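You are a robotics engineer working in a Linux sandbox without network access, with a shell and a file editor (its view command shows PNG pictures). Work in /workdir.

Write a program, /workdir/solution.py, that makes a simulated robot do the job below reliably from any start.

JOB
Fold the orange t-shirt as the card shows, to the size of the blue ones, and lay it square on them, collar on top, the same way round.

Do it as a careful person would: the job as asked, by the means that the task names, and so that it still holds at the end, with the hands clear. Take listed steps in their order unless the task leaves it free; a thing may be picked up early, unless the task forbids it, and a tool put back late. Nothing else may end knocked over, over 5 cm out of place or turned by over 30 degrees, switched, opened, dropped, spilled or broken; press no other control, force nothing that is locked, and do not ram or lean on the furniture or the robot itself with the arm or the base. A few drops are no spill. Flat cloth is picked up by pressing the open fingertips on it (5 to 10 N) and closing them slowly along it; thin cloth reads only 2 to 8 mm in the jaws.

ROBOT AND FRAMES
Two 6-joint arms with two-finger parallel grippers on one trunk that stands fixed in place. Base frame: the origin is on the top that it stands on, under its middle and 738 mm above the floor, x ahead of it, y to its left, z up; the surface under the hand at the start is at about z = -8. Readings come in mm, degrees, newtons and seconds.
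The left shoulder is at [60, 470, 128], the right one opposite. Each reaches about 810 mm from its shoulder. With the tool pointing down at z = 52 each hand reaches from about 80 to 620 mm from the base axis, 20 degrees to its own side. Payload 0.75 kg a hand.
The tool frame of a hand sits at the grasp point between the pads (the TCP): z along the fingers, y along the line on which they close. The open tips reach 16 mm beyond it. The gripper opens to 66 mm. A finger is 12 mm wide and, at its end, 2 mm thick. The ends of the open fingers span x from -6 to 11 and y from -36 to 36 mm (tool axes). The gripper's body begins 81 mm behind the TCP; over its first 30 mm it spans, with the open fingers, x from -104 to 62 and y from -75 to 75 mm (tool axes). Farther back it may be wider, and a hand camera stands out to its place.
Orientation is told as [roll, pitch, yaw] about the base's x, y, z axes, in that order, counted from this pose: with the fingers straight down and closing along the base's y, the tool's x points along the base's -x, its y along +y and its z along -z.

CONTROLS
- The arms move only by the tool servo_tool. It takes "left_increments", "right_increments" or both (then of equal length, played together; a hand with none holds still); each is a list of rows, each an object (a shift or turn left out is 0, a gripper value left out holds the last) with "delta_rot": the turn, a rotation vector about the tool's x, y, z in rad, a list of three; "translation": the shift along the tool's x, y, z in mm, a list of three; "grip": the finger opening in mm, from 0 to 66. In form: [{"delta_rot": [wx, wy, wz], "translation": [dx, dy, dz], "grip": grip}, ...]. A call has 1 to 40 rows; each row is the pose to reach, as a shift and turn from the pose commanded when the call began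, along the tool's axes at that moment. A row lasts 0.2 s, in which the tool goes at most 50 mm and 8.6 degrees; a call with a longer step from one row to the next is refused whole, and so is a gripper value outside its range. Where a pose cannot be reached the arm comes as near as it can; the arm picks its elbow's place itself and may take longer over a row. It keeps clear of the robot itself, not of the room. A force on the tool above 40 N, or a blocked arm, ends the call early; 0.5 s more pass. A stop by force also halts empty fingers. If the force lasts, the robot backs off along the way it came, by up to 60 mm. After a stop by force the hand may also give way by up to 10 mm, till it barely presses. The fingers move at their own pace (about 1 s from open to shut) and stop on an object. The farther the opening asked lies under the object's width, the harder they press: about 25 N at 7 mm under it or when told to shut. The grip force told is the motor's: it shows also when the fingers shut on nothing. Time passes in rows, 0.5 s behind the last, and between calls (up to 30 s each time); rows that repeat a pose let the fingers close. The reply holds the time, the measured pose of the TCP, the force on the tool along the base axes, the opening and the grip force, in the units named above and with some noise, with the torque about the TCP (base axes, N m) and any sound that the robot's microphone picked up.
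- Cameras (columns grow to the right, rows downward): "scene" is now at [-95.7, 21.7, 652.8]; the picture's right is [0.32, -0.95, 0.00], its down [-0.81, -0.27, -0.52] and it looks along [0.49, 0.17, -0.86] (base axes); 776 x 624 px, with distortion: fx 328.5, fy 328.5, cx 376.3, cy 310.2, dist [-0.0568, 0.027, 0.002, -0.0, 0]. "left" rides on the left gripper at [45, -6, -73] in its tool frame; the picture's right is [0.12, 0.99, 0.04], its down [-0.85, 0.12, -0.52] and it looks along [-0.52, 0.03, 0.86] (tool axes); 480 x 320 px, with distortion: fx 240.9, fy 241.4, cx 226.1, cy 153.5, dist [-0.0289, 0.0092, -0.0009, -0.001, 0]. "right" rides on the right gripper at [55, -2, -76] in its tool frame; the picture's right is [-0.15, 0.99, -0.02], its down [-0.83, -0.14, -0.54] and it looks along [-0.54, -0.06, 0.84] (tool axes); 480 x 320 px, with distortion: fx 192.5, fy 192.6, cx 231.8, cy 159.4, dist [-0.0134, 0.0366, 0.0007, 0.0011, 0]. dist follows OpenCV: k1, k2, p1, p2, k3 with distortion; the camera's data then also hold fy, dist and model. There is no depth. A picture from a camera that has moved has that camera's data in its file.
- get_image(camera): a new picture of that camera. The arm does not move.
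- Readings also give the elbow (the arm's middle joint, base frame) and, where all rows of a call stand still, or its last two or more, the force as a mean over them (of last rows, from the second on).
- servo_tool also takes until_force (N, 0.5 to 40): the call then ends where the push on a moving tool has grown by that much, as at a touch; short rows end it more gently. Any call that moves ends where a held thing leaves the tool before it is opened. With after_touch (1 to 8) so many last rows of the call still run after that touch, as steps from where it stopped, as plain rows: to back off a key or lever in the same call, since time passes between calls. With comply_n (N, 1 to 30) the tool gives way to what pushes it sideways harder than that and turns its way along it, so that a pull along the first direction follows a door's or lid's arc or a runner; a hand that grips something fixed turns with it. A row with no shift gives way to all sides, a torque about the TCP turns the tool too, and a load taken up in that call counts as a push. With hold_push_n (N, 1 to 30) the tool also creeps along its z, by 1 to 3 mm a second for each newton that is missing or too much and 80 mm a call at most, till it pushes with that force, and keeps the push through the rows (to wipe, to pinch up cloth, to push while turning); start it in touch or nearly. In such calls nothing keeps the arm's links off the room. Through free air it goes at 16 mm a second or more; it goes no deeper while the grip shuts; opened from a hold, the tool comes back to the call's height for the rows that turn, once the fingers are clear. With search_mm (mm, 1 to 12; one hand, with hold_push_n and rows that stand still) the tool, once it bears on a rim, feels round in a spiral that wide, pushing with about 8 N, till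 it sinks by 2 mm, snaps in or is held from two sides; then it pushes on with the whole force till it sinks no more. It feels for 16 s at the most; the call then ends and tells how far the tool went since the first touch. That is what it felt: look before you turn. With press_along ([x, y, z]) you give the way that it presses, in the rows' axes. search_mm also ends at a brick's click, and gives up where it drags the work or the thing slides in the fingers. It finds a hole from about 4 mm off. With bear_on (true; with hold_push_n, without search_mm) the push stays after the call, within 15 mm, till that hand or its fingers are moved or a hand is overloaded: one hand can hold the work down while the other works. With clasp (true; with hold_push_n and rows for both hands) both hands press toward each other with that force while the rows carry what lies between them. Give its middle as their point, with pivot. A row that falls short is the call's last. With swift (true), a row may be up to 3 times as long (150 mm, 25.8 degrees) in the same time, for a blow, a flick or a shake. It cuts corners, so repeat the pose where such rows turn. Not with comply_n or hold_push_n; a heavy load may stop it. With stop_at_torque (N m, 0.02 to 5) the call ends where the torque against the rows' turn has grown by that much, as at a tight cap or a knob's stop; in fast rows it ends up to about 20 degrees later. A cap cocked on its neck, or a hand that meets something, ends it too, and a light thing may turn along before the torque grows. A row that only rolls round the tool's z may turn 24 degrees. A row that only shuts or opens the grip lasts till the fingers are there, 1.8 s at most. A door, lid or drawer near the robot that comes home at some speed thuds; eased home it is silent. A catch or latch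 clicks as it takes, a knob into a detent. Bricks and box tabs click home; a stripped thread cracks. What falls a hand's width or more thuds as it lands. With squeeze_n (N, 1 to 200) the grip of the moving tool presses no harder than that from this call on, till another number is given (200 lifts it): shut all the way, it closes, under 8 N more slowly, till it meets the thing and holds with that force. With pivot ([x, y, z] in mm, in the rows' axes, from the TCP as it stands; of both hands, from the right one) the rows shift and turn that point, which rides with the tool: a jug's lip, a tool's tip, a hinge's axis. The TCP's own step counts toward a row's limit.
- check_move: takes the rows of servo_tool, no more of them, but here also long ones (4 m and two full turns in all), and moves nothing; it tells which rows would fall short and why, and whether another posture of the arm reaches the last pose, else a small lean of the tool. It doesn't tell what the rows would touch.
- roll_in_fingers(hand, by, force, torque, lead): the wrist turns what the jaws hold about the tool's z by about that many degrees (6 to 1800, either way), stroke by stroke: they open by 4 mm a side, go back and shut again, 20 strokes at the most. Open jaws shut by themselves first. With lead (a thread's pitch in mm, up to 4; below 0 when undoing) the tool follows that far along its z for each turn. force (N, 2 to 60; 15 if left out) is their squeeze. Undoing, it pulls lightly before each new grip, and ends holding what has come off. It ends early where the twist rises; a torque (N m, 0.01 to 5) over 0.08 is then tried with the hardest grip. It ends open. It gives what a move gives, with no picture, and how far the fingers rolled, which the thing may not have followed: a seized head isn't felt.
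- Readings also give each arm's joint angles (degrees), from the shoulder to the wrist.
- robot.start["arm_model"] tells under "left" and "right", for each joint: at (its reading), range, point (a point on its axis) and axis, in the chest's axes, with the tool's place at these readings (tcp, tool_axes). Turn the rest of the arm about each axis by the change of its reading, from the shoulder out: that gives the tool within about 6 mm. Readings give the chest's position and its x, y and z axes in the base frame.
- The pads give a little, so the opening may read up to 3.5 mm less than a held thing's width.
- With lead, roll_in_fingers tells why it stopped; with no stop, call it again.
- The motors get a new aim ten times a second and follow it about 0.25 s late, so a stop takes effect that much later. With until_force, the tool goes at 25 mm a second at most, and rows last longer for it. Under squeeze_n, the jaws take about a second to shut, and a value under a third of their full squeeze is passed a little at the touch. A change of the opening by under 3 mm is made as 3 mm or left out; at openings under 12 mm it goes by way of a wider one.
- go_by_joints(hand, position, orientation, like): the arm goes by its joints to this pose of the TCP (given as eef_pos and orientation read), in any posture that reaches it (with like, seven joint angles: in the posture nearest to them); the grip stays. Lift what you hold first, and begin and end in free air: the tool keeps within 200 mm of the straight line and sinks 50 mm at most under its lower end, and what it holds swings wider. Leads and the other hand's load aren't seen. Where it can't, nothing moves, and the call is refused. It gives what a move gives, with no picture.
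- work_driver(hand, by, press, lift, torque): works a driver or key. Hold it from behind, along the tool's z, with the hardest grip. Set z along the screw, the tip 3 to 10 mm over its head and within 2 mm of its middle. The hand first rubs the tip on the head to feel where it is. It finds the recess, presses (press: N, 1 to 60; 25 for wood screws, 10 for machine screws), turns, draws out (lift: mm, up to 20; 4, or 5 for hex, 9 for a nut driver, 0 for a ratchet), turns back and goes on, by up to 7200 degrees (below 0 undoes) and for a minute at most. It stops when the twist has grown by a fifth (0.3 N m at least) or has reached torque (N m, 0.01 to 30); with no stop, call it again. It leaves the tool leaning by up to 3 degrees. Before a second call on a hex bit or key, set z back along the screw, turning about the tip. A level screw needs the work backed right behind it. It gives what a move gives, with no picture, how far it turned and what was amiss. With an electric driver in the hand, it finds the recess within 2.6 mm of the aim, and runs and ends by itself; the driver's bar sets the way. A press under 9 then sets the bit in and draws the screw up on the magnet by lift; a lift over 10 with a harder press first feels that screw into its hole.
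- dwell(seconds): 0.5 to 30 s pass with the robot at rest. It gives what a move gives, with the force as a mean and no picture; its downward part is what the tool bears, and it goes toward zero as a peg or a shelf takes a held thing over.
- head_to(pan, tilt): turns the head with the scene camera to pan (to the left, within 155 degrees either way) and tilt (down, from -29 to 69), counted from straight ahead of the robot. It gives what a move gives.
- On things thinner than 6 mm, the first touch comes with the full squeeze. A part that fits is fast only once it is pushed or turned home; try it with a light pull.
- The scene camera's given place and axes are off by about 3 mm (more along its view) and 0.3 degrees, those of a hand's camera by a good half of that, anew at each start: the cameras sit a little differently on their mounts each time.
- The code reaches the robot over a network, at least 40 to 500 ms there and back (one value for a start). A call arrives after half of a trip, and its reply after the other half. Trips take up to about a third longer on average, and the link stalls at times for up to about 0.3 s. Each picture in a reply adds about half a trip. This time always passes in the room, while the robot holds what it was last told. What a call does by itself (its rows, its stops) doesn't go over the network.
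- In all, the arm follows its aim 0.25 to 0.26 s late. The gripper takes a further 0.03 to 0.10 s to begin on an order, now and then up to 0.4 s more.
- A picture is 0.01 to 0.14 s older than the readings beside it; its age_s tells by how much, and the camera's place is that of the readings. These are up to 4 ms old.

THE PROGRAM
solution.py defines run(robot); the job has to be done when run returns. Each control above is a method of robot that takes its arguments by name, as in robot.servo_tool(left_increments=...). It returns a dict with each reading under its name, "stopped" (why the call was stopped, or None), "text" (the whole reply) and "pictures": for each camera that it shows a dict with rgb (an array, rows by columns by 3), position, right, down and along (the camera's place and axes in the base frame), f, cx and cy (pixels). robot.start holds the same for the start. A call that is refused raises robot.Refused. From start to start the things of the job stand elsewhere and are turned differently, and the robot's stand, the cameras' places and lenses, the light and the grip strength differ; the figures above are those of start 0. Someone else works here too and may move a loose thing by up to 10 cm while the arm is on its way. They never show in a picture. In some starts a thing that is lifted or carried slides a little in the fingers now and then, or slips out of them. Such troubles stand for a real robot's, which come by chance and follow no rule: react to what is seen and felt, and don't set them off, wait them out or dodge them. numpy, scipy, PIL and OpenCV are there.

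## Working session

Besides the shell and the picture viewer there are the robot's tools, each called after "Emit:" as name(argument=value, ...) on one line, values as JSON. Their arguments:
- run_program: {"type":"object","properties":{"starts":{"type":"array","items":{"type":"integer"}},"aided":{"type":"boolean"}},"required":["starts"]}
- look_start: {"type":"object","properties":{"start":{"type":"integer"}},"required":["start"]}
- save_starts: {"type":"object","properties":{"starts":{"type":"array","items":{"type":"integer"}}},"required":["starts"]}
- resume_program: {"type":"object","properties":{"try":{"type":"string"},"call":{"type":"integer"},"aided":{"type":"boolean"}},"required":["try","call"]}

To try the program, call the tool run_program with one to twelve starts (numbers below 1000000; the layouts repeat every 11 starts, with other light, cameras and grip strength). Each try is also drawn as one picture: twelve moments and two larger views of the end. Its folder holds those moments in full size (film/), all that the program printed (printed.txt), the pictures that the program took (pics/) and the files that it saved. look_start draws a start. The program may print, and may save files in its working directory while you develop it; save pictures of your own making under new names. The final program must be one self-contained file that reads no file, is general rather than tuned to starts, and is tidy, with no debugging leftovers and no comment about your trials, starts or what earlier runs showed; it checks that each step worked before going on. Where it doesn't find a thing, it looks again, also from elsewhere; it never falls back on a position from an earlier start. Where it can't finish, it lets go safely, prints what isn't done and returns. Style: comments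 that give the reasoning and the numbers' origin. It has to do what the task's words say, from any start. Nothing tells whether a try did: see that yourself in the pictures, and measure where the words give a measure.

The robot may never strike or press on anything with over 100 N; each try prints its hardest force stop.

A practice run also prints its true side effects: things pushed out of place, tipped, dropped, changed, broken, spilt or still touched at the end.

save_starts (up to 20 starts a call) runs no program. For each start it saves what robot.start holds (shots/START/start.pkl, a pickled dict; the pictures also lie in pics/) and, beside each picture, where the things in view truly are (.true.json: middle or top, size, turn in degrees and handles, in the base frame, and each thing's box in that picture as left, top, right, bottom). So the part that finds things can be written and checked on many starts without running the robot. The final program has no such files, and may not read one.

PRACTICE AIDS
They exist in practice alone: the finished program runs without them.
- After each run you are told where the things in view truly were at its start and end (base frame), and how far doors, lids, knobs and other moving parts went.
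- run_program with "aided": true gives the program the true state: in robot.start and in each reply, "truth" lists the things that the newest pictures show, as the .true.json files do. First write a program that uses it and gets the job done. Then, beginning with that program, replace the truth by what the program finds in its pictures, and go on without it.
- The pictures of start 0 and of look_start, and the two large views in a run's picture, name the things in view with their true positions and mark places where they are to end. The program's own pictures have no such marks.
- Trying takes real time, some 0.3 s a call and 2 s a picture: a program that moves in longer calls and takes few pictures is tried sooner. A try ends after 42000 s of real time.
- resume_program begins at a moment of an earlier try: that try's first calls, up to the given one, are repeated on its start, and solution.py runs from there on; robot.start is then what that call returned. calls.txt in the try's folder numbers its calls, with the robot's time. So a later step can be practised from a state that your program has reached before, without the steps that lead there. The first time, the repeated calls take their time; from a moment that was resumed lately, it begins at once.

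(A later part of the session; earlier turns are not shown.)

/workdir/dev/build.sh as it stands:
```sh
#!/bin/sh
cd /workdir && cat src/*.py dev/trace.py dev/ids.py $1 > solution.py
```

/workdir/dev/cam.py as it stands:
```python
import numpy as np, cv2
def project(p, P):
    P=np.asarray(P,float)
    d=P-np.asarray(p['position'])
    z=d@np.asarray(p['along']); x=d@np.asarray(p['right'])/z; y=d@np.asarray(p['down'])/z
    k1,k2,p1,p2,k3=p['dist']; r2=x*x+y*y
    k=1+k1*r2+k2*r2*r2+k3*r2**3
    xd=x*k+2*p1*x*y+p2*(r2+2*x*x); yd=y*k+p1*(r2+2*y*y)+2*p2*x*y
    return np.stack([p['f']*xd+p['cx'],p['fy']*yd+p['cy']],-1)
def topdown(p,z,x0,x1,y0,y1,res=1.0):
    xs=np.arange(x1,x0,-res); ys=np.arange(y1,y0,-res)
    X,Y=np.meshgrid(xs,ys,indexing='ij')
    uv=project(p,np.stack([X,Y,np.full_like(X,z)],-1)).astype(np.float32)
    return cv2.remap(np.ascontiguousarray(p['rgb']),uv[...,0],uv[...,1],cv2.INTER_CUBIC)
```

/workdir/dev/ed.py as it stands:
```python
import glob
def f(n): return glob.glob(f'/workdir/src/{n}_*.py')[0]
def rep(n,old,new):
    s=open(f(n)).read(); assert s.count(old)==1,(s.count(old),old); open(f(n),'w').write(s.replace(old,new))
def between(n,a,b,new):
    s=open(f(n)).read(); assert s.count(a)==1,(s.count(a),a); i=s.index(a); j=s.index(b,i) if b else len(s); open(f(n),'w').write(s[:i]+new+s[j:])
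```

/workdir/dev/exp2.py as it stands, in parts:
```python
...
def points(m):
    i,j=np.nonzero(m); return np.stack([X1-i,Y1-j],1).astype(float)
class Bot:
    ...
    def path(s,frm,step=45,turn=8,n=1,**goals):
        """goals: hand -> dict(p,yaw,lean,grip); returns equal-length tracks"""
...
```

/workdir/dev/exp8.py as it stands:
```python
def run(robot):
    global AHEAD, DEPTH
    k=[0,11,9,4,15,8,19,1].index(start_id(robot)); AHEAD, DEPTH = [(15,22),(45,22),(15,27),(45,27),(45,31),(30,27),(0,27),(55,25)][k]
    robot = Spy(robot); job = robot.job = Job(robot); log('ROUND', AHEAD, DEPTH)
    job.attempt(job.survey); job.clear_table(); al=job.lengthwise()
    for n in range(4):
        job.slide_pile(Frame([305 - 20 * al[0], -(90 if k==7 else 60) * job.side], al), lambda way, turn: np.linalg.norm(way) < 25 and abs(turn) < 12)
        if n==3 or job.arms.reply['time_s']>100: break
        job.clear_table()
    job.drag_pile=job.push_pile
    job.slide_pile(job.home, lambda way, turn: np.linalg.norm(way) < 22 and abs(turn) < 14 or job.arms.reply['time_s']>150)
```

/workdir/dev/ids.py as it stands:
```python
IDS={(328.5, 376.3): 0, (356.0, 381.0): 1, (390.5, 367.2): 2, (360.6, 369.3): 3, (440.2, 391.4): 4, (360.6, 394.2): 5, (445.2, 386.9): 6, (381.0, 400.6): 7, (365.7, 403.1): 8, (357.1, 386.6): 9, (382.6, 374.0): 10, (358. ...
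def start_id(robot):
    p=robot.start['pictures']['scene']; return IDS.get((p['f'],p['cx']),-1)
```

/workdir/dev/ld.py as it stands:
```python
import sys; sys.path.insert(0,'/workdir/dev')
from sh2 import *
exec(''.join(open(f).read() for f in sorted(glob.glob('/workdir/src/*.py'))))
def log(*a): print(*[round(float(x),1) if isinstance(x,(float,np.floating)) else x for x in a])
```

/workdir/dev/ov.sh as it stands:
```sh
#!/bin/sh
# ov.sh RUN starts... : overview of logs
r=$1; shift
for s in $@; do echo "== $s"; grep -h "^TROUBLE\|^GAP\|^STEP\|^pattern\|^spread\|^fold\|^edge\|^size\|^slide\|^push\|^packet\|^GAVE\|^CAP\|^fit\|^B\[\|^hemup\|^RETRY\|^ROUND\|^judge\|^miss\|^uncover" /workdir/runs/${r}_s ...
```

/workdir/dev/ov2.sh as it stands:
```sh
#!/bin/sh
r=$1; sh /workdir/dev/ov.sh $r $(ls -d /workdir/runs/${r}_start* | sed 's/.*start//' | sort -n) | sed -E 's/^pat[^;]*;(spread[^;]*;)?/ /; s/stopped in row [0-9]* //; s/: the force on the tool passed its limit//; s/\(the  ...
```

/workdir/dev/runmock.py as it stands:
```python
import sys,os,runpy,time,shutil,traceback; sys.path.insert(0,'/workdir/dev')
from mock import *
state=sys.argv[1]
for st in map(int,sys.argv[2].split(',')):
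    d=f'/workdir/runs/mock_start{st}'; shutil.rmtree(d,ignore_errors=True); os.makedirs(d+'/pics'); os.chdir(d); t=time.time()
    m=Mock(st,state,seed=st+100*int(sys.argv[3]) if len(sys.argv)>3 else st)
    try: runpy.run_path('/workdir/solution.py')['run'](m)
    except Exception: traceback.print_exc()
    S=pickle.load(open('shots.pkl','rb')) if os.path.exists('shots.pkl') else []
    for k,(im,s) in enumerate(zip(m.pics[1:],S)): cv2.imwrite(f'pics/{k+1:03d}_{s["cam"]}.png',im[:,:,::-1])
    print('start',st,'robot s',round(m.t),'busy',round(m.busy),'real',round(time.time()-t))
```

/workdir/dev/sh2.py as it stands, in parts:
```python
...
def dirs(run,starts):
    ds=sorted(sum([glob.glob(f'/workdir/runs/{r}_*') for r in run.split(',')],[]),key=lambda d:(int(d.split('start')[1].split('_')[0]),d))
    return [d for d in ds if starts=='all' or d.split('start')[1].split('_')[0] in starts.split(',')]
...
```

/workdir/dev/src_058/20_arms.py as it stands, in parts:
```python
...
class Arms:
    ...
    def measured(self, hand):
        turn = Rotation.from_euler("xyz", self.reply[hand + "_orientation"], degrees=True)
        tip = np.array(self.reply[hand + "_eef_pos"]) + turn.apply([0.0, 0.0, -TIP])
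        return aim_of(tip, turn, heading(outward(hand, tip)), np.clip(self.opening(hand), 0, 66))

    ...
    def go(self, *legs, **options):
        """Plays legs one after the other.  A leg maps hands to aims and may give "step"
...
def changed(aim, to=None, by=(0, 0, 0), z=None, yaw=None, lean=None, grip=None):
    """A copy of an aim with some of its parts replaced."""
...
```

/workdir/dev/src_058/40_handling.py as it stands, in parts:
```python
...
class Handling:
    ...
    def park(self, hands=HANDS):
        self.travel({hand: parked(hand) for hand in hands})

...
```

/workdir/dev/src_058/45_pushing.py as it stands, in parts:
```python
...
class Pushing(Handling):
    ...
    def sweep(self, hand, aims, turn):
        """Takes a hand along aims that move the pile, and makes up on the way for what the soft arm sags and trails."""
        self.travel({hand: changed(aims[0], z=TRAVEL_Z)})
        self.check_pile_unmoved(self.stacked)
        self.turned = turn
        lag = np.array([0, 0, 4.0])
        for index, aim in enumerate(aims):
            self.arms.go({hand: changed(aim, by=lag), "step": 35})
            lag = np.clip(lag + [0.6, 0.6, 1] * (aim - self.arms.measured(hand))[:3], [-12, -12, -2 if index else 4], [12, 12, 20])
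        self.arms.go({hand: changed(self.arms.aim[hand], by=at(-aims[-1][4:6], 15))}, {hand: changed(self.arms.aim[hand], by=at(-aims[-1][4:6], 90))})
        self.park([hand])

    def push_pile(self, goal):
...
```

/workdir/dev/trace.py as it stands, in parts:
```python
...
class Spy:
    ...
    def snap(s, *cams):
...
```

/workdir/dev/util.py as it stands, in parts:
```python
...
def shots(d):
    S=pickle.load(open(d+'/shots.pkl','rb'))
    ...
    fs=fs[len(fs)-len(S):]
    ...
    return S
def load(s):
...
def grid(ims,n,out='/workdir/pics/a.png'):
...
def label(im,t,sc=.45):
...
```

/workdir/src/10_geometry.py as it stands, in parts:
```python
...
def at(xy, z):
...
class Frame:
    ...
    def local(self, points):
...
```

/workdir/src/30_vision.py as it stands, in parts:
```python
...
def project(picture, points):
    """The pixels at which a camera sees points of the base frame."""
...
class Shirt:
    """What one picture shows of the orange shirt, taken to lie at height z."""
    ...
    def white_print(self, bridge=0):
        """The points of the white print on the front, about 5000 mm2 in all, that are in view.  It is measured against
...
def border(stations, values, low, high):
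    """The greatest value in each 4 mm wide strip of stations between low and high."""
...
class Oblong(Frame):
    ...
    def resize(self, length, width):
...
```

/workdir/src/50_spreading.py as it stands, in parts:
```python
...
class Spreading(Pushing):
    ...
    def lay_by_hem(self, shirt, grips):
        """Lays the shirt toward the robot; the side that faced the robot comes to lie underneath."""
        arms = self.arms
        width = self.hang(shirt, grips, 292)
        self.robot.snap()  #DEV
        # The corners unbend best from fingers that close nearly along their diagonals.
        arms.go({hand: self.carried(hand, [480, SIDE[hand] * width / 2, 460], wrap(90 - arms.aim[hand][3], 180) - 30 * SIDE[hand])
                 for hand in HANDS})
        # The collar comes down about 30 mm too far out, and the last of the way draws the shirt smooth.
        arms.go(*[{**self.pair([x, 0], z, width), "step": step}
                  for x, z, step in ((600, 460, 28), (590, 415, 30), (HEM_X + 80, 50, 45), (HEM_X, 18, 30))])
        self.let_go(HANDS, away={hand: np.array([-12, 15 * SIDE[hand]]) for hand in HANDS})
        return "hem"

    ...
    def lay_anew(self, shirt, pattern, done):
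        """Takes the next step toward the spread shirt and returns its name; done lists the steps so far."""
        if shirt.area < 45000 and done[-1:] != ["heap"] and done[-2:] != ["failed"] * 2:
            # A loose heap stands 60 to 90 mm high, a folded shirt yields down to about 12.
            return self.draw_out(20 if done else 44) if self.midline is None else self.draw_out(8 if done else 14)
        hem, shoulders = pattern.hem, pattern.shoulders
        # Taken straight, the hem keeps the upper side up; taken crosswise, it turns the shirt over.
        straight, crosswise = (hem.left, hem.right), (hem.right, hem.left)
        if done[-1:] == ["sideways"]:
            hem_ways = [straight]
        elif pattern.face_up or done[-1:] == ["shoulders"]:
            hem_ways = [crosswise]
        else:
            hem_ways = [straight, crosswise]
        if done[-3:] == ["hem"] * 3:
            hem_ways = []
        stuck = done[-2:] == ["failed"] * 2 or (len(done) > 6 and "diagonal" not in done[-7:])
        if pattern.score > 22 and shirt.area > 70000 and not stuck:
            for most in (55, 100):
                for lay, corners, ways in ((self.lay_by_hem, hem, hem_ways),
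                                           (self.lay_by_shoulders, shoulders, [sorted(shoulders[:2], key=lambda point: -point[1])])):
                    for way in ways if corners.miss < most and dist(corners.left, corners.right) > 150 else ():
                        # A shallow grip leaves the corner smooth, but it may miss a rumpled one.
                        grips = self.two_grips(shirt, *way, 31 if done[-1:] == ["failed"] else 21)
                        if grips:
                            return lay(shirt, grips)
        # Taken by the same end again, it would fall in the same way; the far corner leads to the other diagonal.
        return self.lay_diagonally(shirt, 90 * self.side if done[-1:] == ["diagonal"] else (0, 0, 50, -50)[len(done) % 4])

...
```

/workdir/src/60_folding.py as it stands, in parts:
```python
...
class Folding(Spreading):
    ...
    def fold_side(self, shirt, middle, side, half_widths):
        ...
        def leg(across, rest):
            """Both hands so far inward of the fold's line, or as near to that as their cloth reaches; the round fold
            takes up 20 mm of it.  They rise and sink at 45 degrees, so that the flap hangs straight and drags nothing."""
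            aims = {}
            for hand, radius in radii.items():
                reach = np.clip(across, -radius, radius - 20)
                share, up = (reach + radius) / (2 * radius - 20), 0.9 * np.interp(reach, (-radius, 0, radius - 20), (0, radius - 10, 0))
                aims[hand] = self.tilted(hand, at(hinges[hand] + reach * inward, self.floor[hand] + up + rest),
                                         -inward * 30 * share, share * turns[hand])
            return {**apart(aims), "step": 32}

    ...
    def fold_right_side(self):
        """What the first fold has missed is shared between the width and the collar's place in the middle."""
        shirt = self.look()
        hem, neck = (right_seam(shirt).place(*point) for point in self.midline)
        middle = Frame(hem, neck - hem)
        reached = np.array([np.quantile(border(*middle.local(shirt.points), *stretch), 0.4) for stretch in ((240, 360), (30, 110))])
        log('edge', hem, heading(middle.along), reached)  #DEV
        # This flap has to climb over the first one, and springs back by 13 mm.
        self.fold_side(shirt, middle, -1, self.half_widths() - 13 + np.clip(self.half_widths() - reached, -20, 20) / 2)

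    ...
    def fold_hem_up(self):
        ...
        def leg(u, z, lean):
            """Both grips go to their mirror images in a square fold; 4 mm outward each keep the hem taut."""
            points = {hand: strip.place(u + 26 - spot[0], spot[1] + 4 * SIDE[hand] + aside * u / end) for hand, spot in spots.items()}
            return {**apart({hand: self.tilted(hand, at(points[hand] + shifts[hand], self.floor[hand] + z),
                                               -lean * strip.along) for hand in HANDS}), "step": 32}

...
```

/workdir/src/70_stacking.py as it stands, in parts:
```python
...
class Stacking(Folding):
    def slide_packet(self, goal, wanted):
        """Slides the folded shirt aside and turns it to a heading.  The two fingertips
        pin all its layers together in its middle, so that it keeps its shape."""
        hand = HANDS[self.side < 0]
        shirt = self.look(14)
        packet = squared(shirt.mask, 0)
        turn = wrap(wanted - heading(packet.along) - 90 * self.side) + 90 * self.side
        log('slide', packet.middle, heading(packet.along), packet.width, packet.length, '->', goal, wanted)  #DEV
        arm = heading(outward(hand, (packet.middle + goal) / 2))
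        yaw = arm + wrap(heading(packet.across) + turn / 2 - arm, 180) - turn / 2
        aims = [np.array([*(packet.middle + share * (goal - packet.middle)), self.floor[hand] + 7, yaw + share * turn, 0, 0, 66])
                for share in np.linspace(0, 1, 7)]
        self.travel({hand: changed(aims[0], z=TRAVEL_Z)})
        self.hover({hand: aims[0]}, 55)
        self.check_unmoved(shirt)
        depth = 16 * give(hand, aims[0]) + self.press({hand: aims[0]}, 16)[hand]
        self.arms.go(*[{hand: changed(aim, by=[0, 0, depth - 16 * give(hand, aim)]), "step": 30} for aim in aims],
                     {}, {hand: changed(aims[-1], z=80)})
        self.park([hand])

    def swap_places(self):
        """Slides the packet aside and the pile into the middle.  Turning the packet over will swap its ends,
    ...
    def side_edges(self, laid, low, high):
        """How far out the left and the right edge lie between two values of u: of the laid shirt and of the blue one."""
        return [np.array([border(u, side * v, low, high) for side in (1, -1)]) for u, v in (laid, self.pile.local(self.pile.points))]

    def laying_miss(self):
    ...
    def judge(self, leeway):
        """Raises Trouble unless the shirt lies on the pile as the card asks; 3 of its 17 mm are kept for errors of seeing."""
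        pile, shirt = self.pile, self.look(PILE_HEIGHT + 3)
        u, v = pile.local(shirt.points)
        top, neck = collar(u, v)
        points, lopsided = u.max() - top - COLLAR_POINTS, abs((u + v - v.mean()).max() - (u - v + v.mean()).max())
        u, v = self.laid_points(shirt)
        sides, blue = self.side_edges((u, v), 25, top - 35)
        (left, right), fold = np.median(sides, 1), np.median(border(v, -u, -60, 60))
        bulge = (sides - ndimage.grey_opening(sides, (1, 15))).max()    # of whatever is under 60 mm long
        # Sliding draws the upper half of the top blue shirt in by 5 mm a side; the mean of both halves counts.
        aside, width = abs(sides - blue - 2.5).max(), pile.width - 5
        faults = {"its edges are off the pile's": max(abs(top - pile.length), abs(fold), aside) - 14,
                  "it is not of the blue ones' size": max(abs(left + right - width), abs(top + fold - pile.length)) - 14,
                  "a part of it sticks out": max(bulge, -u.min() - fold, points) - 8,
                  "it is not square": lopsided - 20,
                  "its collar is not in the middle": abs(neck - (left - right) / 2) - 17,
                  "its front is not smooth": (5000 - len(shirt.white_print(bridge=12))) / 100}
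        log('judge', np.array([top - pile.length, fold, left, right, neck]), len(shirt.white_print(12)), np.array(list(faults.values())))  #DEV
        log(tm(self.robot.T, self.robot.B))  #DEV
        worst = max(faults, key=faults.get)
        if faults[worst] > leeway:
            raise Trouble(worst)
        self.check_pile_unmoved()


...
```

```bash
cd /workdir && python3 - <<'E'
exec(open('/workdir/dev/ed.py').read())
between(45,"            lag = np.clip(lag + [0.6","        self.park([hand])\n\n    def push_pile",'''            lag = np.clip(lag + [0.6, 0.6, 1] * (aim - self.arms.measured(hand))[:3],
                          [-12, -12, -2 if index else 4], [12, 12, 20])
        self.arms.go(*[{hand: changed(self.arms.aim[hand], by=at(-aims[-1][4:6], rise))} for rise in (15, 90)])
''')
rep(50,'''                                           (self.lay_by_shoulders, shoulders, [sorted(shoulders[:2], key=lambda point: -point[1])])):''',
'''                                           (self.lay_by_shoulders, shoulders, shoulder_ways)):''')
rep(50,'''        stuck = done[-2:]''','''        shoulder_ways = [sorted(shoulders[:2], key=lambda point: -point[1])]
        stuck = done[-2:]''')
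rep(60,'''                share, up = (reach + radius) / (2 * radius - 20), 0.9 * np.interp(reach, (-radius, 0, radius - 20), (0, radius - 10, 0))
''','''                share = (reach + radius) / (2 * radius - 20)
                up = 0.9 * np.interp(reach, (-radius, 0, radius - 20), (0, radius - 10, 0))
''')
rep(60,'''        reached = np.array([np.quantile(border(*middle.local(shirt.points), *stretch), 0.4) for stretch in ((240, 360), (30, 110))])
''','''        reached = np.array([np.quantile(border(*middle.local(shirt.points), *stretch), 0.4)
                            for stretch in ((240, 360), (30, 110))])
''')
rep(60,'''aside * u / end) for hand, spot in spots.items()}''','''aside * u / end)
                      for hand, spot in spots.items()}''')
rep(70,'''for side in (1, -1)]) for u, v in (laid,''','''for side in (1, -1)])
                for u, v in (laid,''')
rep(70,'(5000 - len','(4800 - len')
rep(50,'''        self.robot.snap()  #DEV\n''','')
E
echo 'CAP = 1e9' > dev/exp8.py; cat dev/exp7.py; sh dev/build.sh dev/exp7.py && timeout 500 python3 dev/runmock.py down 0,6 2>&1 | tail -5; grep -hE 'GAP|TROUBLE|RETRY|miss|Error' runs/mock_start[06]/log.txt | cut -c1-140 | head -20
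```

```text
CAP = 260; LAST_ROUND = 150
Job.spread_out = lambda self: self.robot.r.flat(110, 0)
Not done: the pile is not back in its place as it should be: the orange shirt has been rumpled on the way.
start 0 robot s 368 busy 95 real 21
Not done: the orange shirt does not lie neatly on the pile: its front is not smooth.
Not done: the pile is not back in its place as it should be: the orange shirt has been rumpled on the way.
start 6 robot s 312 busy 82 real 18
RETRY it is folded to 138 by 427 mm, with 10 mm sticking out
RETRY it is folded to 153 by 231 mm, with 7 mm sticking out
152 t=217.2 r=12 get_i lay_on_pile.laying_miss.search [[360, 17, 32], [365, -91, 32], [271, -114, 32], [296, -6, 32], [357, -58, 32]] open 0
miss [-17.3  -7.2   0.7]
RETRY its front is not smooth
244 t=350.2 r=19 get_i lay_on_pile.laying_miss.search [[356, 13, 33], [347, -134, 32], [276, -97, 32], [282, 1, 32], [359, -56, 32]] open 0.
miss [-12.2  -6.9  -0.7]
RETRY its front is not smooth
RETRY it is folded to 141 by 427 mm, with 9 mm sticking out
104 t=146.6 r=8 get_i lay_on_pile.laying_miss.search [[252, 19, 36], [248, 105, 36], [310, 111, 36], [282, 1, 36], [248, 63, 37]] open 0.5 t
miss [-13.2 -10.2  -4.4]
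RETRY its front is not smooth
196 t=275.6 r=15 get_i lay_on_pile.laying_miss.search [[253, -13, 37], [250, 130, 36], [266, 88, 36], [276, 5, 36], [250, 54, 36]] open 0.5 
miss [-25.1  -9.2   4.1]
199 t=281.2 r=16 get_i lay_on_pile.laying_miss.search [[234, 12, 44], [253, 122, 36], [271, 103, 36], [271, 25, 36], [244, 54, 36]] open 0.5
miss [-23.2 -15.4  -5.6]
RETRY its front is not smooth
```

```bash
cd /workdir && sh dev/build.sh dev/exp8.py && cp -r src dev/src_059
```

```text
(no output)
```

Emit:
run_program(starts=[81,82,83,84,85,86,87,88,89,90,91], aided=false)

```text
start 81: the program ran to its end; ended at 406 s after 185 calls; force stops 0; side effects: none; picture: runs/059_start81/film.png
truly, at the start (base frame, mm): orange t-shirt middle [270.0, 207.0, 26.0], its own corners (two of the hem, then the upper outer ends) [[267.0, 156.0, -1.0], [251.0, 219.0, -2.0], [224.0, 282.0, -2.0], [327.0, 157.0, -2.0]], the middle of its top edge [267.0, 264.0, 19.0], 20% lying open; clothes peg box middle [752.0, -453.0, 47.0], turned -96.0 degrees; folded blue t-shirt middle [133.0, -166.0, 27.0]; folded blue t-shirt middle [140.0, -170.0, 7.0]
truly, at the end (base frame, mm): orange t-shirt middle [121.0, -162.0, 45.0], its own corners (two of the hem, then the upper outer ends) [[224.0, -93.0, 43.0], [211.0, -180.0, 42.0], [183.0, -183.0, 53.0], [162.0, -130.0, 38.0]], the middle of its top edge [226.0, -143.0, 36.0], 25% lying open; folded blue t-shirt middle [130.0, -152.0, 22.0]; folded blue t-shirt middle [135.0, -156.0, 5.0]

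start 82: the program ran to its end; ended at 344 s after 175 calls; force stops 0; side effects: none; picture: runs/059_start82/film.png
truly, at the start (base frame, mm): orange t-shirt middle [314.0, -116.0, 19.0], its own corners (two of the hem, then the upper outer ends) [[317.0, -65.0, -8.0], [334.0, -128.0, -9.0], [362.0, -190.0, -8.0], [257.0, -67.0, -8.0]], the middle of its top edge [318.0, -173.0, 12.0], 21% lying open; folded blue t-shirt middle [357.0, 276.0, 20.0]; folded blue t-shirt middle [356.0, 284.0, 0.0]
truly, at the end (base frame, mm): orange t-shirt middle [366.0, 265.0, 39.0], its own corners (two of the hem, then the upper outer ends) [[256.0, 297.0, 44.0], [321.0, 343.0, 38.0], [365.0, 284.0, 36.0], [347.0, 310.0, 32.0]], the middle of its top edge [288.0, 339.0, 34.0], 25% lying open; folded blue t-shirt middle [357.0, 269.0, 16.0]; folded blue t-shirt middle [358.0, 277.0, -1.0]
Not done: the pile is not back in its place as it should be: the orange shirt has been rumpled on the way.

start 83: the program ran to its end; ended at 314 s after 158 calls; force stops 0; side effects: none; picture: runs/059_start83/film.png
truly, at the start (base frame, mm): orange t-shirt middle [270.0, 3.0, 24.0], its own corners (two of the hem, then the upper outer ends) [[277.0, 54.0, -3.0], [289.0, -11.0, -4.0], [312.0, -75.0, -3.0], [217.0, 57.0, -3.0]], the middle of its top edge [270.0, -54.0, 17.0], 20% lying open; folded blue t-shirt middle [293.0, 385.0, 25.0]; folded blue t-shirt middle [287.0, 390.0, 5.0]
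truly, at the end (base frame, mm): orange t-shirt middle [317.0, 376.0, 47.0], its own corners (two of the hem, then the upper outer ends) [[214.0, 317.0, 45.0], [218.0, 419.0, 45.0], [256.0, 330.0, 53.0], [297.0, 415.0, 52.0]], the middle of its top edge [207.0, 370.0, 43.0], 26% lying open; folded blue t-shirt middle [314.0, 371.0, 22.0]; folded blue t-shirt middle [307.0, 379.0, 4.0]

start 84: the program ran to its end; ended at 1985 s after 953 calls; force stops 0; side effects: cp pile was pushed out of place; cp pile was pushed out of place; picture: runs/059_start84/film.png
truly, at the start (base frame, mm): orange t-shirt middle [252.0, 54.0, 23.0], its own corners (two of the hem, then the upper outer ends) [[249.0, 2.0, -5.0], [232.0, 66.0, -5.0], [205.0, 128.0, -5.0], [309.0, 4.0, -5.0]], the middle of its top edge [248.0, 111.0, 16.0], 20% lying open; folded blue t-shirt middle [310.0, -434.0, 24.0]; folded blue t-shirt middle [318.0, -436.0, 4.0]; folding card middle [693.0, -21.0, 127.0], turned -84.0 degrees
truly, at the end (base frame, mm): orange t-shirt middle [271.0, -257.0, 41.0], its own corners (two of the hem, then the upper outer ends) [[286.0, -142.0, 40.0], [365.0, -213.0, 43.0], [263.0, -239.0, 45.0], [339.0, -249.0, 47.0]], the middle of its top edge [341.0, -169.0, 37.0], 27% lying open; folded blue t-shirt middle [278.0, -243.0, 19.0]; folded blue t-shirt middle [289.0, -242.0, 2.0]; flower pot middle [636.0, 605.0, 40.0], turned -32.0 degrees
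Not done: the pile is not back in its place as it should be: the pile does not get to where it is slid.

start 85: the program ran to its end; ended at 2244 s after 1055 calls; force stops 0; side effects: none; picture: runs/059_start85/film.png
truly, at the start (base frame, mm): orange t-shirt middle [264.0, 207.0, 28.0], its own corners (two of the hem, then the upper outer ends) [[238.0, 163.0, 0.0], [252.0, 227.0, 0.0], [256.0, 295.0, 0.0], [292.0, 137.0, 0.0]], the middle of its top edge [286.0, 260.0, 21.0], 20% lying open; clothes peg box middle [742.0, -438.0, 49.0], turned -97.0 degrees; folded blue t-shirt middle [187.0, -200.0, 29.0]; folded blue t-shirt middle [191.0, -207.0, 9.0]
truly, at the end (base frame, mm): orange t-shirt middle [307.0, 116.0, 14.0], its own corners (two of the hem, then the upper outer ends) [[263.0, -4.0, 27.0], [355.0, -24.0, 0.0], [293.0, 97.0, 0.0], [401.0, 262.0, 10.0]], the middle of its top edge [305.0, 121.0, 11.0], 32% lying open; folded blue t-shirt middle [191.0, -210.0, 26.0]; folded blue t-shirt middle [196.0, -217.0, 7.0]
Not done: the orange shirt does not lie neatly on the pile: the shirt does not come to lie spread out.

start 86: the program ran to its end; ended at 1257 s after 670 calls; force stops 1, the hardest at 42 N; side effects: none; picture: runs/059_start86/film.png
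truly, at the start (base frame, mm): orange t-shirt middle [308.0, -261.0, 26.0], its own corners (two of the hem, then the upper outer ends) [[343.0, -224.0, -2.0], [316.0, -283.0, -2.0], [296.0, -349.0, -2.0], [296.0, -186.0, -2.0]], the middle of its top edge [274.0, -307.0, 19.0], 20% lying open; folded blue t-shirt middle [266.0, 215.0, 27.0]; folded blue t-shirt middle [258.0, 213.0, 7.0]
truly, at the end (base frame, mm): orange t-shirt middle [259.0, 227.0, 43.0], its own corners (two of the hem, then the upper outer ends) [[251.0, 127.0, 41.0], [140.0, 179.0, 47.0], [299.0, 185.0, 52.0], [178.0, 248.0, 46.0]], the middle of its top edge [199.0, 136.0, 40.0], 26% lying open; folded blue t-shirt middle [255.0, 213.0, 22.0]; folded blue t-shirt middle [248.0, 209.0, 5.0]

start 87: the program ran to its end; ended at 378 s after 190 calls; force stops 0; side effects: none; picture: runs/059_start87/film.png
truly, at the start (base frame, mm): orange t-shirt middle [298.0, -19.0, 26.0], its own corners (two of the hem, then the upper outer ends) [[311.0, 31.0, -1.0], [315.0, -34.0, -2.0], [330.0, -101.0, -2.0], [252.0, 41.0, -2.0]], the middle of its top edge [291.0, -75.0, 19.0], 20% lying open; folded blue t-shirt middle [422.0, 362.0, 27.0]; folded blue t-shirt middle [413.0, 362.0, 7.0]
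truly, at the end (base frame, mm): orange t-shirt middle [446.0, 362.0, 46.0], its own corners (two of the hem, then the upper outer ends) [[375.0, 280.0, 36.0], [353.0, 363.0, 50.0], [409.0, 327.0, 51.0], [420.0, 297.0, 36.0]], the middle of its top edge [348.0, 313.0, 39.0], 26% lying open; folded blue t-shirt middle [433.0, 356.0, 23.0]; folded blue t-shirt middle [426.0, 360.0, 6.0]

start 88: the program ran to its end; ended at 581 s after 327 calls; force stops 0; side effects: none; picture: runs/059_start88/film.png
truly, at the start (base frame, mm): orange t-shirt middle [190.0, 219.0, 20.0], its own corners (two of the hem, then the upper outer ends) [[198.0, 168.0, -7.0], [168.0, 226.0, -7.0], [128.0, 282.0, -7.0], [256.0, 182.0, -7.0]], the middle of its top edge [175.0, 274.0, 13.0], 20% lying open; folded blue t-shirt middle [224.0, -185.0, 21.0]; folded blue t-shirt middle [230.0, -190.0, 1.0]; folding card middle [648.0, 192.0, 124.0], turned -81.0 degrees; clothes peg box middle [790.0, -413.0, 42.0], turned -90.0 degrees
truly, at the end (base frame, mm): orange t-shirt middle [206.0, -185.0, 38.0], its own corners (two of the hem, then the upper outer ends) [[303.0, -134.0, 39.0], [320.0, -250.0, 34.0], [215.0, -132.0, 48.0], [240.0, -175.0, 25.0]], the middle of its top edge [309.0, -171.0, 32.0], 25% lying open; folded blue t-shirt middle [217.0, -182.0, 17.0]; folded blue t-shirt middle [223.0, -184.0, 0.0]

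start 89: the program ran to its end; ended at 1381 s after 670 calls; force stops 0; side effects: none; picture: runs/059_start89/film.png
truly, at the start (base frame, mm): orange t-shirt middle [172.0, 118.0, 26.0], its own corners (two of the hem, then the upper outer ends) [[178.0, 66.0, -1.0], [150.0, 126.0, -2.0], [113.0, 183.0, -2.0], [237.0, 78.0, -2.0]], the middle of its top edge [159.0, 173.0, 19.0], 20% lying open; folded blue t-shirt middle [262.0, -213.0, 27.0]; folded blue t-shirt middle [269.0, -219.0, 7.0]; clothes peg box middle [763.0, -483.0, 47.0], turned -94.0 degrees
truly, at the end (base frame, mm): orange t-shirt middle [255.0, -226.0, 44.0], its own corners (two of the hem, then the upper outer ends) [[343.0, -174.0, 54.0], [343.0, -259.0, 48.0], [321.0, -251.0, 45.0], [288.0, -296.0, 45.0]], the middle of its top edge [368.0, -201.0, 46.0], 25% lying open; folded blue t-shirt middle [272.0, -214.0, 22.0]; folded blue t-shirt middle [281.0, -219.0, 5.0]

start 90: the program ran to its end; ended at 2456 s after 1110 calls; force stops 0; side effects: none; picture: runs/059_start90/film.png
truly, at the start (base frame, mm): orange t-shirt middle [322.0, -84.0, 22.0], its own corners (two of the hem, then the upper outer ends) [[342.0, -37.0, -5.0], [336.0, -102.0, -6.0], [341.0, -170.0, -6.0], [286.0, -18.0, -6.0]], the middle of its top edge [306.0, -139.0, 15.0], 20% lying open; folded blue t-shirt middle [297.0, 303.0, 23.0]; folded blue t-shirt middle [289.0, 306.0, 3.0]
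truly, at the end (base frame, mm): orange t-shirt middle [326.0, 309.0, 40.0], its own corners (two of the hem, then the upper outer ends) [[268.0, 249.0, 44.0], [260.0, 383.0, 29.0], [269.0, 286.0, 44.0], [304.0, 311.0, 26.0]], the middle of its top edge [208.0, 252.0, 37.0], 29% lying open; folded blue t-shirt middle [307.0, 305.0, 1.0]
Not done: the orange shirt does not lie neatly on the pile: a part of it sticks out.

start 91: the program ran to its end; ended at 1693 s after 901 calls; force stops 1, the hardest at 51 N; side effects: none; picture: runs/059_start91/film.png
truly, at the start (base frame, mm): orange t-shirt middle [327.0, -115.0, 22.0], its own corners (two of the hem, then the upper outer ends) [[343.0, -65.0, -5.0], [344.0, -131.0, -6.0], [356.0, -198.0, -6.0], [284.0, -52.0, -6.0]], the middle of its top edge [318.0, -171.0, 15.0], 20% lying open; folded blue t-shirt middle [337.0, 285.0, 23.0]; folded blue t-shirt middle [329.0, 287.0, 3.0]
truly, at the end (base frame, mm): orange t-shirt middle [355.0, 276.0, 39.0], its own corners (two of the hem, then the upper outer ends) [[318.0, 165.0, 37.0], [250.0, 244.0, 42.0], [347.0, 306.0, 30.0], [342.0, 261.0, 27.0]], the middle of its top edge [264.0, 219.0, 39.0], 27% lying open; folded blue t-shirt middle [351.0, 273.0, 18.0]; folded blue t-shirt middle [342.0, 274.0, 1.0]
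```

```bash
cd /workdir && sh dev/ov2.sh 059 1500
```

```text
== 81 ROUND 0 14 0 heap diagonal hem hem hem size 1 w 159 l 423 b7;size 4 w 167 l 203 b4 size 171 w 168 l 213 b6;miss [-8 -77 13];miss [-1 -85 7];judge [-0 -6 77 91 -2 ] 4879 [-3 -7 -4 -10 -11 -0];B[?];B[?]; 
== 82 ROUND 0 17 0 heap diagonal sideways hem size -2 w 158 l 430 b3;size -0 w 156 l 220 b4 size -1 w 160 l 216 b4;miss [-15 22 4];miss [-0 3 0];judge [0 -0 82 81 -2 ] 5706 [-3 -4 -5 -9 -14 -9];B[?];B[?]; 
== 83 ROUND 0 14 0 heap diagonal hem !fold_right_side l-empty;size 9 w 168 l 433 b3;size 10 w 170 l 222 b5 size 3 w 175 l 215 b3;miss [-7 8 -1 ];miss [0 -1 0];judge [2 -5 90 90 -2 ] 5109 [-8 -8 -1 -8 -14 -3];B[?];B[?]; 
== 84 ROUND 0 15 0 heap diagonal shoulders hem size 5 w 152 l 432 b7;!fold_hem_up r-empty;size 4 w 161 l 195 b4 size 174 w 164 l 210 b4;miss [-3 -80 5];judge [-1 11 91 83 2 ] 5692 [2 -4 -1 -19 -15 -8];B[?];RETRY its edges are off the pile's;ROUND 1 297 0;uncover 3638 0 53 heap diagonal sideways hem sideways hem size 5 w 166 l 418 b3;size 9 w 170 l 209 b12;size 171 w 173 l 213 b18;!take_packet a hand has caught only some of the fold's layers;size 169 w 173 l 213 b19;!take_packet a hand has caught only some of the fold's layers;RETRY a hand has caught only some of the fold's layers;ROUND 2 660 0 heap diagonal sideways !lay_anew l-empty;failed hem hem hem size 6 w 167 l 419 b5;size 5 w 168 l 213 b19;RETRY it is folded to 169 by 213 mm, with 20 mm sticking out;ROUND 3 961 2 heap diagonal sideways hem size 3 w 157 l 423 b3;!fold_hem_up r-empty;!fold_hem_up r-empty;!fold_hem_up r-empty;RETRY r-empty;ROUND 4 1196 3 !lay_anew the shirt is not where it was seen;failed heap diagonal diagonal diagonal !lay_anew (right hand): the held thing left the tool; the commanded pose is now the measured one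;failed hem hem !fold_right_side l-empty;size -2 w 100 l 415 b11;RETRY it is folded to 100 by 416 mm, with 12 mm sticking out;ROUND 5 1579 5 heap diagonal sideways hem size -3 w 166 l 425 b1;size 3 w 169 l 211 b1;size 175 w 170 l 214 b3;miss [-11 -84 -2];miss [-0 -94 0];judge [0 2 87 86 -2 ] 6117 [-9 -11 -4 -1 -14 -13];B[?];!push_pile the pile is not where it was seen;!push_pile the pile is not 
== 85 ROUND 0 14 0 heap diagonal !lay_anew the shirt is not where it was seen;failed heap !lay_anew the shirt is not where it was seen;failed heap !lay_anew the shirt is not where it was seen;failed !lay_anew l-empty;failed !lay_anew the shirt is not where it was seen;failed !lay_anew the shirt is not where it was seen;failed !lay_anew the shirt is not where it was seen;failed !lay_anew the shirt is not where it was seen;failed !lay_anew the shirt is not where it was seen;failed !lay_anew the shirt is not where it was seen;failed !lay_anew r-empty;failed !lay_anew the shirt is not where it was seen;failed;RETRY the shirt does not come to lie ROUND 1 371 0 !lay_anew l-empty;failed !lay_anew l-empty;failed !lay_anew the shirt is not where it was seen;failed !lay_anew the shirt is not where it was seen;failed !lay_anew the shirt is not where it was seen;failed !lay_anew the shirt is not where it was seen;failed !lay_anew the shirt is not where it was seen;failed !lay_anew the shirt is not where it was seen;failed !lay_anew the shirt is not where it was seen;failed !lay_anew the shirt is not where it was seen;failed !lay_anew the shirt is not where it was seen;failed !lay_anew the shirt is not where it was seen;failed !lay_anew the shirt is not where it was seen;failed !lay_anew the shirt is not where it was seen;failed !lay_anew the shirt is not where it was seen;failed !lay_anew the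 shirt is not where it was seen;failed;RETRY the shirt does not come to lie ROUND 2 576 0 !lay_an
== 86 ROUND 0 12 0 heap diagonal !eased left;hem sideways hem size 9 w 164 l 424 b8;size 10 w 170 l 211 b6 size 6 w 172 l 208 b4;miss [10 -2 -0 ];judge [11 -3 98 96 10 ] 4955 [5 5 -1 -16 -7 -1];B[?];RETRY its edges are off the pile's;ROUND 1 305 0;uncover 3568 0 53;!put_aside r-empty;uncover 3558 0 49 diagonal shoulders hem size 0 w 159 l 426 b3;size 3 w 160 l 203 b6;size 1 w 163 l 205 b5;miss [10 -6 -2 ];miss [2 0 -3];judge [3 -2 88 93 2 ] 5640 [-3 -7 0 -9 -12 -8];B[?];RETRY a part of it sticks out;ROUND 2 582 0;uncover 3438 0 53;!put_aside r-empty;uncover 3424 0 49 diagonal diagonal hem sideways hem !fold_right_side l-empty;size 2 w 165 l 427 b4;size 1 w 166 l 224 b7;size 1 w 166 l 221 b6;miss [3 -7 -3 ];judge [5 1 93 98 2 ] 4681 [3 3 -2 -10 -12 1];B[?];RETRY its edges are off the pile's;ROUND 3 950 2;uncover 3442 0 53 diagonal sideways hem size 3 w 155 l 425 b7;size 0 w 156 l 216 b6;size 1 w 162 l 214 b4;miss [-4 -6 3];judge [-2 -1 86 82 -6 ] 5064 [-7 -7 -3 -8 -8 -2];B[?];B[?]; 
== 87 ROUND 0 14 0 heap diagonal diagonal shoulders hem size -2 w 153 l 423 b9;size 0 w 166 l 204 b2 size -0 w 167 l 201 b3;miss [-5 -2 1];judge [-3 -3 86 83 -2 ] 5435 [-3 -7 -1 -9 -13 -6];B[?];B[?]; 
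== 88 ROUND 0 12 0 !lay_anew l-empty;failed heap diagonal sideways hem size 2 w 154 l 425 b4;size 1 w 158 l 210 b3 size 167 w 156 l 212 b6;miss [-7 -81 -0];judge [-6 -5 75 81 -2 ] 4636 [0 3 -5 -11 -16 1];B[?];RETRY it is not of the blue ones' size;ROUND 1 279 0;uncover 3287 0 53 !lay_anew l-empty;failed !lay_anew l-empty;failed diagonal sideways hem size -2 w 157 l 426 b3;size -1 w 156 l 210 b4;size 160 w 161 l 216 b4;miss [-7 -10 -2 ];judge [-6 -0 82 84 6 ] 4936 [-1 -7 -2 -11 -9 -1];B[?];B[?]; 
== 89 ROUND 0 13 0 heap diagonal shoulders hem hem size 2 w 165 l 428 b4;size 6 w 174 l 200 b4 size 167 w 177 l 210 b4;miss [-13 -68 0];miss [-3 -79 2];judge [-1 3 87 92 10 ] 5082 [2 -6 8 -13 -4 -2];B[?];RETRY a part of it sticks out;ROUND 1 334 0;uncover 3533 0 53 diagonal shoulders hem hem hem size -3 w 152 l 428 b2;size -0 w 159 l 206 b2;size 167 w 164 l 208 b4;miss [-10 -71 -8];miss [5 -82 11];miss [-0 -77 -8 ];judge [-0 5 77 93 -2 ] 5163 [4 -8 1 -16 -10 -3];B[?];RETRY its edges are off the pile's;ROUND 2 689 0;uncover 3462 0 53 diagonal hem shoulders hem size 3 w 154 l 428 b9;size -0 w 160 l 200 b5;size 173 w 157 l 214 b6;miss [-4 -74 6];miss [3 -80 0];judge [3 6 76 84 2 ] 5477 [2 -1 -0 -18 -10 -6];B[?];RETRY its edges are off the pile's;ROUND 3 1009 2;uncover 3372 0 53 !lay_anew l-empty;failed !lay_anew l-empty;failed !lay_anew the shirt is not where it was seen;failed diagonal sideways hem size 2 w 156 l 423 b2;size 0 w 161 l 213 b1;size 167 w 160 l 214 b3;miss [-12 -71 6];miss [4 -81 4];judge [4 3 77 86 6 ] 4879 [2 -4 -2 -17 -6 -0];B[?];B[?]; 
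== 90 ROUND 0 17 0 heap diagonal sideways hem size 5 w 161 l 429 b3;size 9 w 163 l 193 b10 size 6 w 167 l 212 b2;miss [-19 13 -5];miss [-4 -1 2];judge [-3 -2 88 79 -2 ] 6342 [-1 -7 7 -9 -10 -15];B[?];RETRY a part of it sticks out;ROUND 1 320 0;uncover 3531 0 53 diagonal shoulders !lay_anew l-empty;failed hem size -1 w 164 l 416 b14;!fold_hem_up the shirt is not where it was seen;!fold_hem_up the shirt is not where it was seen;!fold_hem_up the shirt is not where it was seen;RETRY the shirt is not where it was seen;ROUND 2 588 0 diagonal shoulders hem hem hem size -59 w 158 l 359 b51;RETRY it is folded to 158 by 360 mm, with 51 mm sticking out;ROUND 3 825 1;uncover 1686 2423 22 heap diagonal diagonal diagonal diagonal sideways hem hem size -5 w 166 l 414 b6;size -6 w 173 l 208 b10;size -0 w 176 l 206 b7;miss [-10 15 3];miss [4 1 1 ];judge [6 -8 92 90 -6 ] 5826 [-0 -6 2 -19 -9 -10];B[?];RETRY a part of it sticks out;ROUND 4 1338 4;uncover 3471 0 53;!put_aside r-empty;uncover 3470 0 49 !lay_anew the shirt is not where it was seen;failed heap diagonal sideways hem !fold_right_side r-empty;size 5 w 160 l 429 b6;size 4 w 164 l 222 b4;size 3 w 170 l 217 b3;miss [-15 12 -3];miss [-0 -2 0];judge [1 -11 88 82 2 ] 6028 [-2 -3 5 -19 -15 -12];B[?];RETRY a part of it sticks out;ROUND 5 1725 6;uncover 3434 0 53;!put_aside r-empty;uncover 3433 0 49 diagonal diagonal hem sideways hem size 1 w 140 l 421 b6;!fold_hem_up l-empty;!fold_hem_up l-empty;!fold_hem_up l-empty;RETRY l-empty;ROUND 6 2101
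== 91 ROUND 0 14 0 heap diagonal sideways hem size 3 w 169 l 420 b5;size 0 w 168 l 201 b10 size 3 w 171 l 201 b8;!eased right;miss [-3 16 2];miss [5 4 -0];judge [6 -11 97 99 -2 ] 6064 [1 8 2 -11 -15 -12];B[?];RETRY it is not of the blue ones' size;ROUND 1 269 0;uncover 3625 0 53;!put_aside r-empty;uncover 3635 0 49;!put_aside r-empty;uncover 3644 0 46;!put_aside r-empty;uncover 3627 0 42 diagonal diagonal hem size 2 w 147 l 431 b20;RETRY it is folded to 147 by 431 mm, with 20 mm sticking out;ROUND 2 509 0 diagonal diagonal diagonal diagonal shoulders hem size 0 w 169 l 437 b3;size -0 w 168 l 208 b4;size 2 w 173 l 209 b3;miss [9 7 2];judge [10 5 92 87 14 ] 5510 [-3 2 -2 -1 -5 -7];B[?];RETRY it is not of the blue ones' size;ROUND 3 876 1;uncover 3524 0 53;!put_aside r-empty;uncover 3522 0 49;!put_aside r-empty;uncover 3501 0 46;!put_aside r-empty;uncover 3474 0 42;!put_aside r-empty;uncover 3432 0 39;!put_aside r-empty;RETRY the orange shirt does not come off the pile;ROUND 4 935 2;uncover 3431 0 53;!put_aside r-empty;uncover 3447 0 49 diagonal diagonal diagonal diagonal shoulders hem size -0 w 165 l 446 b3;size 5 w 175 l 209 b3;size 2 w 180 l 208 b3;miss [13 9 -1];judge [14 2 90 93 2 ] 5062 [9 3 3 -15 -13 -2];B[?];RETRY its edges are off the pile's;ROUND 5 1353 4;uncover 3440 0 53 diagonal GAP 8 190;diagonal sideways hem size -1 w 161 l 429 b6;size -3 w 164 l 214 b5;size 1 w 172 l 209 b4;miss [-10 11 1];miss [-0 -0 3];judge [1 -9 92 87 -2 ] 4651 [-4 -6 -0 -6 -12 1];B[?];B[?]; 
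```

```bash
cd /workdir && cat > dev/fe.py <<'E'
# last scene picture of each try, cropped round the shirt
exec(open('/workdir/dev/ld.py').read())
ims=[]
for d in dirs(sys.argv[1],sys.argv[2]):
    s=[s for s in shots(d) if s['cam']=='scene'][-1]
    p=load(s); sh=Shirt(p,s['z']+55); c=at(sh.points.mean(0),s['z']+45); q=project(p,c); r=int(175*p['f']/((c-p['position'])@p['along']))
    im=cv2.resize(cv2.getRectSubPix(p['rgb'],(2*r,2*r),(float(q[0]),float(q[1]))),(290,290),interpolation=cv2.INTER_CUBIC)
    ims.append(label(im,d.split('start')[1]+f" #{s['n']} {len(sh.white_print(12))}",.45))
grid(ims,int(sys.argv[3]))
E
python3 dev/fe.py 059 all 4; cat dev/util.py | head -60
```

```text
import pickle,glob,cv2,numpy as np,json,sys,os
sys.path.insert(0,'/workdir/dev')
from cam import *
from scipy.spatial.transform import Rotation as Rot
np.set_printoptions(precision=1,suppress=True,linewidth=200)
DOWN=np.diag([-1.,1.,-1.])
def rpy(r=0,p=0,y=0): return Rot.from_euler('xyz',[r,p,y],degrees=True).as_matrix()@DOWN
def shots(d):
    S=pickle.load(open(d+'/shots.pkl','rb'))
    fs=sorted(f for f in glob.glob(d+'/pics/*.png') if not os.path.basename(f).startswith('000'))
    fs=fs[len(fs)-len(S):]
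    for s,f in zip(S,fs):
        assert s['cam'] in os.path.basename(f),(f,s['cam'])
        s['file']=f
    return S
def load(s):
    p=dict(s['pic']); p['rgb']=cv2.imread(s['file'])[:,:,::-1].copy(); return p
def grid(ims,n,out='/workdir/pics/a.png'):
    h=max(i.shape[0] for i in ims); w=max(i.shape[1] for i in ims)
    ims=[np.pad(i,((0,h-i.shape[0]),(0,w-i.shape[1]),(0,0))) for i in ims]
    ims+= [np.zeros_like(ims[0])]*(-len(ims)%n)
    cv2.imwrite(out,np.vstack([np.hstack(ims[k:k+n]) for k in range(0,len(ims),n)])[:,:,::-1])
def label(im,t,sc=.45):
    im=np.ascontiguousarray(im); cv2.putText(im,t,(3,14),0,sc,(0,0,0),3); cv2.putText(im,t,(3,14),0,sc,(0,255,0),1); return imTraceback (most recent call last):
  File "/workdir/dev/fe.py", line 5, in <module>
    s=[s for s in shots(d) if s['cam']=='scene'][-1]
                  ~~~~~^^^
  File "/workdir/dev/util.py", line 13, in shots
    assert s['cam'] in os.path.basename(f),(f,s['cam'])
           ^^^^^^^^^^^^^^^^^^^^^^^^^^^^^^^
AssertionError: ('/workdir/runs/059_start85/pics/1005_right.png', 'scene')
```

View /workdir/pics/a.png

```text
The path /workdir/pics/a.png does not exist. Please provide a valid path.
```

```bash
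cd /workdir && python3 - <<'E'
s=open('dev/util.py').read()
s=s.replace("""    fs=sorted(f for f in glob.glob(d+'/pics/*.png') if not os.path.basename(f).startswith('000'))""","""    fs=sorted((f for f in glob.glob(d+'/pics/*.png') if not os.path.basename(f).startswith('000')),key=lambda f:int(os.path.basename(f).split('_')[0]))""")
open('dev/util.py','w').write(s)
E
python3 dev/fe.py 059 all 4
```

```text
(no output)
```

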